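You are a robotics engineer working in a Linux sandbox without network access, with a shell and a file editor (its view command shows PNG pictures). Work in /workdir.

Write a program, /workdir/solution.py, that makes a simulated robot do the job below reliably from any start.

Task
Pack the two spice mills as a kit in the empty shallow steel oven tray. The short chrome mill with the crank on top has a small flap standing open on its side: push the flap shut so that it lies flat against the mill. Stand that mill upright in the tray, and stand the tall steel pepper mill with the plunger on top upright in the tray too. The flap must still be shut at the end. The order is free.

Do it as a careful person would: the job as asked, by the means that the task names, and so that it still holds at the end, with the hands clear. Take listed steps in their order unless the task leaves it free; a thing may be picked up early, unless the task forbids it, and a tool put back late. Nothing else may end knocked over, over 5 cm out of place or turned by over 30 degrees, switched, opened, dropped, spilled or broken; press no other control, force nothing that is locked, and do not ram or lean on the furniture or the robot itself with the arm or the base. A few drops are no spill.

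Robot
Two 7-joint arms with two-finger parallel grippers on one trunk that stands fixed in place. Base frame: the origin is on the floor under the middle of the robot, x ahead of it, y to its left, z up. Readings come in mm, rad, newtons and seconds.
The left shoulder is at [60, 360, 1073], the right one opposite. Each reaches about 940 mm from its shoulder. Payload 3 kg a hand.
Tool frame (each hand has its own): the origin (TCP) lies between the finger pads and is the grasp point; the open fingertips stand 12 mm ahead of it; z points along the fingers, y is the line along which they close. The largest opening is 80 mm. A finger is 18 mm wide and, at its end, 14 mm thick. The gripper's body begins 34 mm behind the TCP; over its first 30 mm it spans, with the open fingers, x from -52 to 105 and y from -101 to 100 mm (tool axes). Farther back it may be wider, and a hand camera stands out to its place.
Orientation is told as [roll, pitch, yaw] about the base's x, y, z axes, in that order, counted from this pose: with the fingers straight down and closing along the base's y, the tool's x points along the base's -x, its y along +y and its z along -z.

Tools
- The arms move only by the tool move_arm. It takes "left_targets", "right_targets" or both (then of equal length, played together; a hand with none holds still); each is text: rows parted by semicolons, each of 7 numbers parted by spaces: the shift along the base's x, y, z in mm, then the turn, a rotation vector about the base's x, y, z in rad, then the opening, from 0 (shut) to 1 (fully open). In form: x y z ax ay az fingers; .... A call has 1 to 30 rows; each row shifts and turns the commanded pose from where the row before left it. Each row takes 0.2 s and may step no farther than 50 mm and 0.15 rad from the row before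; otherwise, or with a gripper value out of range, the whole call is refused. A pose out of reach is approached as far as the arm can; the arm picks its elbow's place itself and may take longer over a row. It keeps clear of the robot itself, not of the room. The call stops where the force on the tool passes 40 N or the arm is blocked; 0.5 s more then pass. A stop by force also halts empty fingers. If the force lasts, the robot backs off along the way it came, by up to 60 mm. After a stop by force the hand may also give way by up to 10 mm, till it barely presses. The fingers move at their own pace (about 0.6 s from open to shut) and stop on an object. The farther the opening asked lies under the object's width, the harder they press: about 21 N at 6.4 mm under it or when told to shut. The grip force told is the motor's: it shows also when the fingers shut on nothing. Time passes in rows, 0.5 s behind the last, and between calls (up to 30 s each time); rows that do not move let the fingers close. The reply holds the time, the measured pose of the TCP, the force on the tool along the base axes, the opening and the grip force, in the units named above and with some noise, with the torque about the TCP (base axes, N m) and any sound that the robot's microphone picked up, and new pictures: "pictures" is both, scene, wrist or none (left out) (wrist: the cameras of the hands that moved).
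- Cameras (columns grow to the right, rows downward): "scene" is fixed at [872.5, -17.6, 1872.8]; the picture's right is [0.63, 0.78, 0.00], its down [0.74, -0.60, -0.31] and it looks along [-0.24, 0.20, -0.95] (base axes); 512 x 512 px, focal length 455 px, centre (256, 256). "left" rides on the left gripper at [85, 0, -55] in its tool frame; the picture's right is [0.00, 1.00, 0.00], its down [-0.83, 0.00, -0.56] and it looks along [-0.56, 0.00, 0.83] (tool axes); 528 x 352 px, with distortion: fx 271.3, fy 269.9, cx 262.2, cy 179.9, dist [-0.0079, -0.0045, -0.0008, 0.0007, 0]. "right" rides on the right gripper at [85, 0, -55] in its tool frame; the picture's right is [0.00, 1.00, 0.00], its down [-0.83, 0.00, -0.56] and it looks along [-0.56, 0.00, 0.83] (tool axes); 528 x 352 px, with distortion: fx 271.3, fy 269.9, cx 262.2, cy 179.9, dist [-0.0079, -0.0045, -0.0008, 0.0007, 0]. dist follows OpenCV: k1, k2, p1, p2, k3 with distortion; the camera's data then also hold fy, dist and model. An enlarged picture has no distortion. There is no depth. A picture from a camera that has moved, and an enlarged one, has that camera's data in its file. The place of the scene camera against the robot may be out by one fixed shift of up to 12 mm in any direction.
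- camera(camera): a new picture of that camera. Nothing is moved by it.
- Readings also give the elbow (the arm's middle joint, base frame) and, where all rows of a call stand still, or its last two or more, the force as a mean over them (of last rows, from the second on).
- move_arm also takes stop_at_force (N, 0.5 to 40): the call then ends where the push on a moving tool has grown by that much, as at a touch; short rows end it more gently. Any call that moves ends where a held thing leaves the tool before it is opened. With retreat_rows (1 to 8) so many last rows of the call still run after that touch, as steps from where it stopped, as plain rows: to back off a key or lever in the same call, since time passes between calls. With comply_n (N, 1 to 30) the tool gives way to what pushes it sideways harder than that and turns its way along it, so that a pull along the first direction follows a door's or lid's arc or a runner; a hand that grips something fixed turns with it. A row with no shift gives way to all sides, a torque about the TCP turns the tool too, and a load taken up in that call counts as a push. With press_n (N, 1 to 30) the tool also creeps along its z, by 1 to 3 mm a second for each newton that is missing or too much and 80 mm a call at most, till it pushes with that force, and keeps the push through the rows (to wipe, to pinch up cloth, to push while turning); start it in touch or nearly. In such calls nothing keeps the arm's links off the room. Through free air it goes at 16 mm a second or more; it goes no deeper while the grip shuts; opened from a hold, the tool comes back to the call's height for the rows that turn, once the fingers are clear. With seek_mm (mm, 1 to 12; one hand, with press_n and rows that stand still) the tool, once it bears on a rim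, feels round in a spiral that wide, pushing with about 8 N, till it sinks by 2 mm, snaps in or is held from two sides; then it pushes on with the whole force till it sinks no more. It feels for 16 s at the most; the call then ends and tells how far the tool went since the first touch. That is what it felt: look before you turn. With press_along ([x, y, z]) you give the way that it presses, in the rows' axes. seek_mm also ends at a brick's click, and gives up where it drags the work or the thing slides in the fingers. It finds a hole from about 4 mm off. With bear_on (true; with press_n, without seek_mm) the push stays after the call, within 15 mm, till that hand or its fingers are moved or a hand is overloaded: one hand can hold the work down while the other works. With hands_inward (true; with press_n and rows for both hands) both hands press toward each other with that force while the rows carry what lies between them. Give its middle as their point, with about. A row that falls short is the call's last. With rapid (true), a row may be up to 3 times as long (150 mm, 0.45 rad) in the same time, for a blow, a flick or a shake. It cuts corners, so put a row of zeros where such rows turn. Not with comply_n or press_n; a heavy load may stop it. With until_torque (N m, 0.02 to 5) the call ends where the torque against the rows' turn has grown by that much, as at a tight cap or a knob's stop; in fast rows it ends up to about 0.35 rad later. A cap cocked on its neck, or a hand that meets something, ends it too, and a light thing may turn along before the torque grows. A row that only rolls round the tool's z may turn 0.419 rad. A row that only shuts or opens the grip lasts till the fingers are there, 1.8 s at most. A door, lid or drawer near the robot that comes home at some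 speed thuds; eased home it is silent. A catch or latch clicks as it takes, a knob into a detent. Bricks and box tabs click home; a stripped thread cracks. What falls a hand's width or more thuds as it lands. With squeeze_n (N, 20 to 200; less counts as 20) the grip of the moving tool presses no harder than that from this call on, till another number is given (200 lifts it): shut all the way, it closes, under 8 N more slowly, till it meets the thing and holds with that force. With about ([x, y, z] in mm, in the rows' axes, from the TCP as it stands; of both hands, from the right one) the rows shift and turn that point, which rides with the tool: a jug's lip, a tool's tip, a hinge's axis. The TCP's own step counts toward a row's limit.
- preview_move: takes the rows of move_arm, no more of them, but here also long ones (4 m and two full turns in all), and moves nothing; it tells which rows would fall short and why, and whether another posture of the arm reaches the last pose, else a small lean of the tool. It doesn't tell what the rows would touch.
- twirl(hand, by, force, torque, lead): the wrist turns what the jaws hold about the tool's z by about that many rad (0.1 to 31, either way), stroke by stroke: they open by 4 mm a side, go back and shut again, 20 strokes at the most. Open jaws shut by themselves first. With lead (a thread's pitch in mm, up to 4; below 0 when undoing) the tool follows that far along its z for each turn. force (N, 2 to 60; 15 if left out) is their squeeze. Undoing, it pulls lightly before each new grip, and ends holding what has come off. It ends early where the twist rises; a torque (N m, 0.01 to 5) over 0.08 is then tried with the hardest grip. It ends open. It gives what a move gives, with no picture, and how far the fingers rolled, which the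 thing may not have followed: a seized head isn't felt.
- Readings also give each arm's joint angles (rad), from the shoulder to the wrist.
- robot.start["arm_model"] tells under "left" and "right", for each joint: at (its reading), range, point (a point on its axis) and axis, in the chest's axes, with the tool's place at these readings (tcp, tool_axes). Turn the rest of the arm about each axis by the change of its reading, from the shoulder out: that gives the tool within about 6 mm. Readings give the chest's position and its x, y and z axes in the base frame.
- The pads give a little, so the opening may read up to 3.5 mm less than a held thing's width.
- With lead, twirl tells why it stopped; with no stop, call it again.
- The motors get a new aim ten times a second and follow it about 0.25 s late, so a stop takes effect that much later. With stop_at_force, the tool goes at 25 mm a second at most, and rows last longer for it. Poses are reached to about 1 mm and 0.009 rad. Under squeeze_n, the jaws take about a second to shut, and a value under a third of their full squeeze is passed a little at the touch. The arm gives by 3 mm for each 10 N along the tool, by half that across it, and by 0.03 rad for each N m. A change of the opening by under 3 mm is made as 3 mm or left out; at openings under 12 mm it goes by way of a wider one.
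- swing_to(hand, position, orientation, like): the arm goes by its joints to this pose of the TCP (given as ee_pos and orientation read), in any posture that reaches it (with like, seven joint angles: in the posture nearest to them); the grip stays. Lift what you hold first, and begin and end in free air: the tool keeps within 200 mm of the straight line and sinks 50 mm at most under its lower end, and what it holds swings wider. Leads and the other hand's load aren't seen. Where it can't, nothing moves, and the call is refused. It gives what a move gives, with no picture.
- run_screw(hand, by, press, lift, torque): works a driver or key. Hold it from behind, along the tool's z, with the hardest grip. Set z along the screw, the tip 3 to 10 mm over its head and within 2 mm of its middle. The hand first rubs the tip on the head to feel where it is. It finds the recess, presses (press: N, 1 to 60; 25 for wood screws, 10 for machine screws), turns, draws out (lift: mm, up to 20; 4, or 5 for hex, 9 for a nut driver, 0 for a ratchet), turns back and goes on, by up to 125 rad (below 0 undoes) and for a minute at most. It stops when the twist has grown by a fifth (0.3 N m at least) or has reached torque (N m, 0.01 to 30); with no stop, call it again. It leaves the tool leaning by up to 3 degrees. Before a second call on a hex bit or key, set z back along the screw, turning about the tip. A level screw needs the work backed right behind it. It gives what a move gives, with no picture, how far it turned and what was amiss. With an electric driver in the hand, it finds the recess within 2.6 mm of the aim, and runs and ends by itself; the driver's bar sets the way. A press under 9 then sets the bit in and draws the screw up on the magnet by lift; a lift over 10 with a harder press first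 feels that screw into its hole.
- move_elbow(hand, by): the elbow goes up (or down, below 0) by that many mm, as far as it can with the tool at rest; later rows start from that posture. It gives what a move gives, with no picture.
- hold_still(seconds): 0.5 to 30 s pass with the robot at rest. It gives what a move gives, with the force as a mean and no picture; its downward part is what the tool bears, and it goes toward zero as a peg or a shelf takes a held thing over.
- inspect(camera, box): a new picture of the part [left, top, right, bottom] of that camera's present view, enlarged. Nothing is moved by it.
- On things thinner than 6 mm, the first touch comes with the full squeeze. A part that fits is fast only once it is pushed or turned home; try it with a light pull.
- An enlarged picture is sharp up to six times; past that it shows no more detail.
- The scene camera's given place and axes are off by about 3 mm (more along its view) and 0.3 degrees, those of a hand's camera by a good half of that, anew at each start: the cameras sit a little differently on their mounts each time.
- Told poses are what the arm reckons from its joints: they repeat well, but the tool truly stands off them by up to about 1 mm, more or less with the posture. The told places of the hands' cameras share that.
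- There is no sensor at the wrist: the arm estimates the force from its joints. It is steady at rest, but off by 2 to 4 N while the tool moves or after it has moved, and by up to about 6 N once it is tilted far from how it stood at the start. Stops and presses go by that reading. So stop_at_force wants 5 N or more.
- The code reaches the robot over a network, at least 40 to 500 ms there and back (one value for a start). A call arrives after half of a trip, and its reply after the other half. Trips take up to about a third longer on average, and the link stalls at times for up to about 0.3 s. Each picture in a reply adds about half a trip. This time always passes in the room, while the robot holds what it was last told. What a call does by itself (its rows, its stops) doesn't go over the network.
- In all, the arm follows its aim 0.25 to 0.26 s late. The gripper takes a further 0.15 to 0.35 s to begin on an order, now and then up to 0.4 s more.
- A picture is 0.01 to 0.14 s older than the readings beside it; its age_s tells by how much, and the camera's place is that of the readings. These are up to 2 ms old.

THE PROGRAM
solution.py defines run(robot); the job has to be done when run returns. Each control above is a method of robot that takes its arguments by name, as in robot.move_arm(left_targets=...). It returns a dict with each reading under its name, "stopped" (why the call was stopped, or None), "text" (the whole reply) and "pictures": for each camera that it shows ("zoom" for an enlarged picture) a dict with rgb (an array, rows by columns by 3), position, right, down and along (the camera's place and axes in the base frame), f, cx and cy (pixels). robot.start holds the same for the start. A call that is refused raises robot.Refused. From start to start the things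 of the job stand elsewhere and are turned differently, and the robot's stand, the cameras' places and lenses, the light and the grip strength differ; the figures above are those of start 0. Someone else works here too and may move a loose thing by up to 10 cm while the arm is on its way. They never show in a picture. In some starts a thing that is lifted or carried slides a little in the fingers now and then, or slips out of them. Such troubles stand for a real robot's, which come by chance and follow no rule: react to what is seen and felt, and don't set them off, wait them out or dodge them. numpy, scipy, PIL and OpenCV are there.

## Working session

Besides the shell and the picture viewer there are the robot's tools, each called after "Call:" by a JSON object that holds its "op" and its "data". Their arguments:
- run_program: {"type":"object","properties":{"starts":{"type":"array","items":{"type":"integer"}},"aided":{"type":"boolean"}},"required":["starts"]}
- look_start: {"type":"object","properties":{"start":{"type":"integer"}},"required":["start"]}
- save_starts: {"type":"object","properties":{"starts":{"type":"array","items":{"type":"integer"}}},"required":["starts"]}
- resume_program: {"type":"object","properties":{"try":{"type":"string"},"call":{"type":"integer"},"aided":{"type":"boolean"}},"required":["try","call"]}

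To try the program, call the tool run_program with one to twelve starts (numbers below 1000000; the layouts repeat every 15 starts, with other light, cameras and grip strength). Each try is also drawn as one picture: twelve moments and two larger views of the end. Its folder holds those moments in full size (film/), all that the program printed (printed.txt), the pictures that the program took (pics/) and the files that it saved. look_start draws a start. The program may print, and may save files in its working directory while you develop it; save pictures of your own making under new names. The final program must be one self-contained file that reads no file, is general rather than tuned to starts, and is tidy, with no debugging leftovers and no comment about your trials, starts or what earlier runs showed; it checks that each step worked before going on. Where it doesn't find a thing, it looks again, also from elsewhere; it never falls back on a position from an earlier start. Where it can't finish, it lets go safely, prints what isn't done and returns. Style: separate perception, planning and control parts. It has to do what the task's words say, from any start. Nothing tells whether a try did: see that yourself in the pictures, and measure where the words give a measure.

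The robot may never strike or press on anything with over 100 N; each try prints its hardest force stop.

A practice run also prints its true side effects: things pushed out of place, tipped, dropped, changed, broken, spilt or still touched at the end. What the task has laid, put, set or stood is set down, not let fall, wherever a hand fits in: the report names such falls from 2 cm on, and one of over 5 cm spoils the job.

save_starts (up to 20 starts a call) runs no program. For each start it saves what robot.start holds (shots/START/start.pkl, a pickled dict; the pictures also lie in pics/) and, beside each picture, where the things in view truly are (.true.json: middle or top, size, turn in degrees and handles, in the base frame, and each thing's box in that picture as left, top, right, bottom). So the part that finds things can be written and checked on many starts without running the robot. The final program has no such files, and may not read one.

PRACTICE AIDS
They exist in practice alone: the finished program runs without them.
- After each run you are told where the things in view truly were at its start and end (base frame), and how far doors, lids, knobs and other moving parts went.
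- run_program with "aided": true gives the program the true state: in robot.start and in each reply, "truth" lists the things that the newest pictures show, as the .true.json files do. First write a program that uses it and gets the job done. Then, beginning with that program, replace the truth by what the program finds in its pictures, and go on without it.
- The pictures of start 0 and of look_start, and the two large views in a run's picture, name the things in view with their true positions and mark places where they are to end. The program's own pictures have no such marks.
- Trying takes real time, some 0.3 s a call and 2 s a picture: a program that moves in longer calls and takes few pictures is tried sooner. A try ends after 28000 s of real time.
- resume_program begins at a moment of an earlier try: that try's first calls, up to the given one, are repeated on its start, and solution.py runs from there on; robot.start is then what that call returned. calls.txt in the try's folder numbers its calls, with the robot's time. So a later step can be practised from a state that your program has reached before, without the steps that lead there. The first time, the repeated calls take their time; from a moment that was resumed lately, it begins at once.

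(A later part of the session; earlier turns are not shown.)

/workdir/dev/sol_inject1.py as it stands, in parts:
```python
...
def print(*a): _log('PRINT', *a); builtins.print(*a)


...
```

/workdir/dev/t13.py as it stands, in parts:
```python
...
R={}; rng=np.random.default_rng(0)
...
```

```bash
cd /workdir && python3 - <<'E'
import numpy as np
rows={520077:((620,-2,170),(688,21),(565,9)),530083:((685,-35,-112),(703,16),(635,-80)),540089:((668,-31,86),(679,19),(667,-94)),
610017:((620,-2,170),(683,12),(558,6)),620023:((685,-35,-112),(704,17),(633,-75)),630029:((668,-31,86),(673,33),(637,-88)),
640038:((578,20,-100),(582,82),(533,-31)),650044:((676,80,110),(681,143),(673,8)),660053:((674,35,-164),(732,48),(614,13)),
670060:((642,18,-79),(659,82),(615,-45)),680071:((626,-3,167),(697,18),(565,-25)),690086:((420,430,119),(419,504),(445,380))}
for s,(t,a,b) in rows.items():
    y=np.radians(t[2]);R=np.array([[np.cos(y),np.sin(y)],[-np.sin(y),np.cos(y)]])
    m=[(np.array([122,82])-abs(R@(np.array(p)-t[:2]))).min()-r for p,r in((a,24),(b,24.5))]
    print(s,np.round(m),round(np.hypot(*(np.array(a)-b))))
E
for d in runs/016_*; do cmp -s $d/solution.py solution.py && echo -n "same "; done; echo; cmp solution.py dev/final.py && echo clean-final; head -12 runs/016_start690086/calls.txt | cut -c1-200
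```

```text
520077 [24. 41.] 124
530083 [44. 28.] 118
540089 [47. 35.] 114
610017 [33. 35.] 125
620023 [43. 24.] 116
630029 [34. 31.] 126
640038 [36. 22.] 123
650044 [32. 30.] 135
660053 [39. 34.] 123
670060 [29. 19.] 134
680071 [22. 22.] 139
690086 [23. 42.] 127
same same same same same same same same same same same same 
clean-final
1 1.8 s swing_to
2 3.5 s swing_to
3 5.3 s swing_to
4 7.0 s swing_to
5 7.0 s camera
6 7.2 s camera
7 7.5 s camera
8 15.8 s inspect
9 16.0 s inspect
10 16.2 s inspect
11 17.8 s inspect
12 17.9 s inspect
```

View /workdir/runs/016_start690086/film.png

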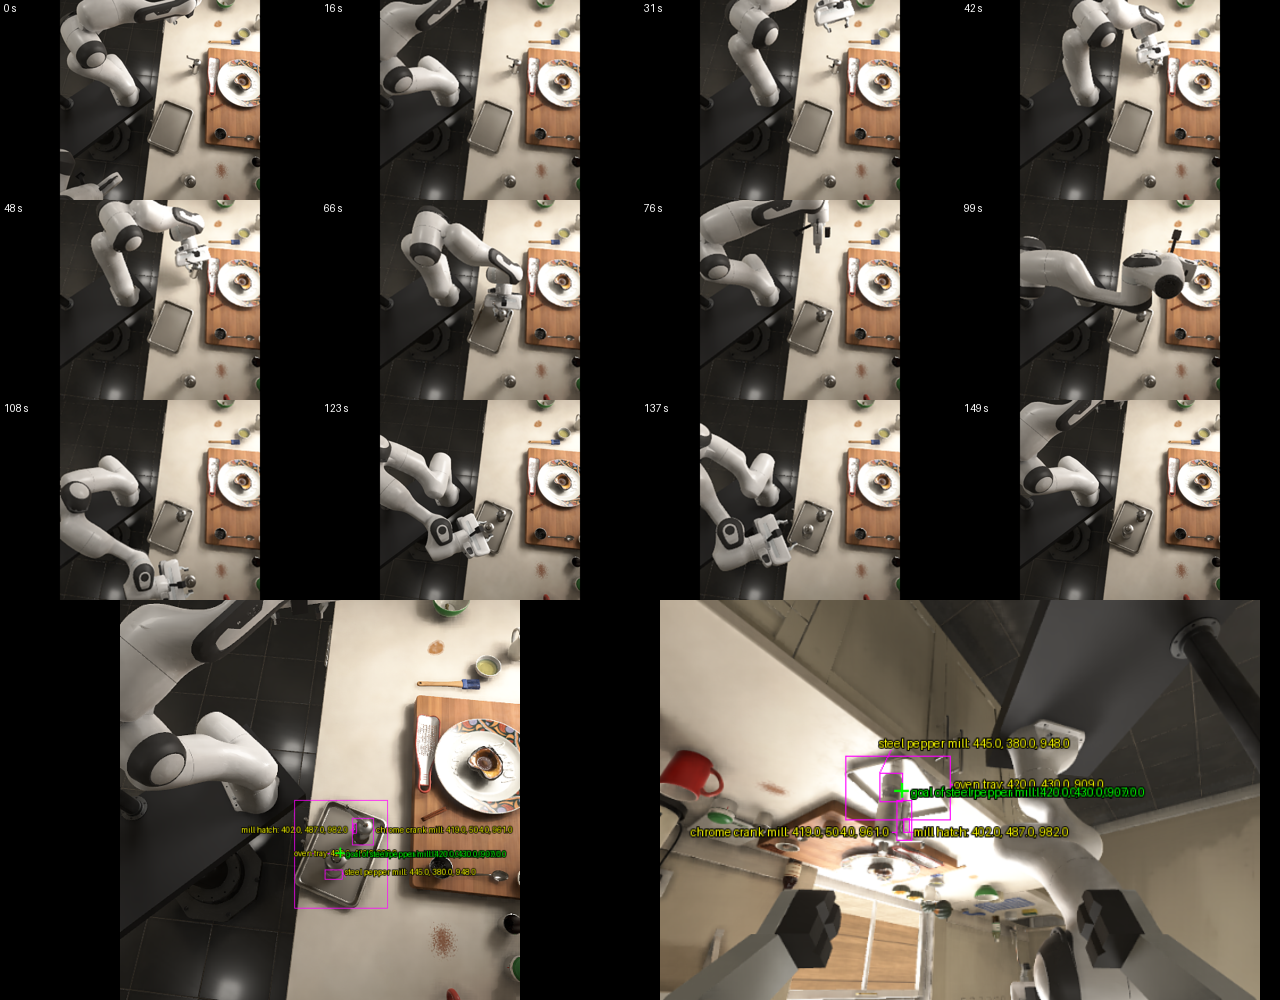

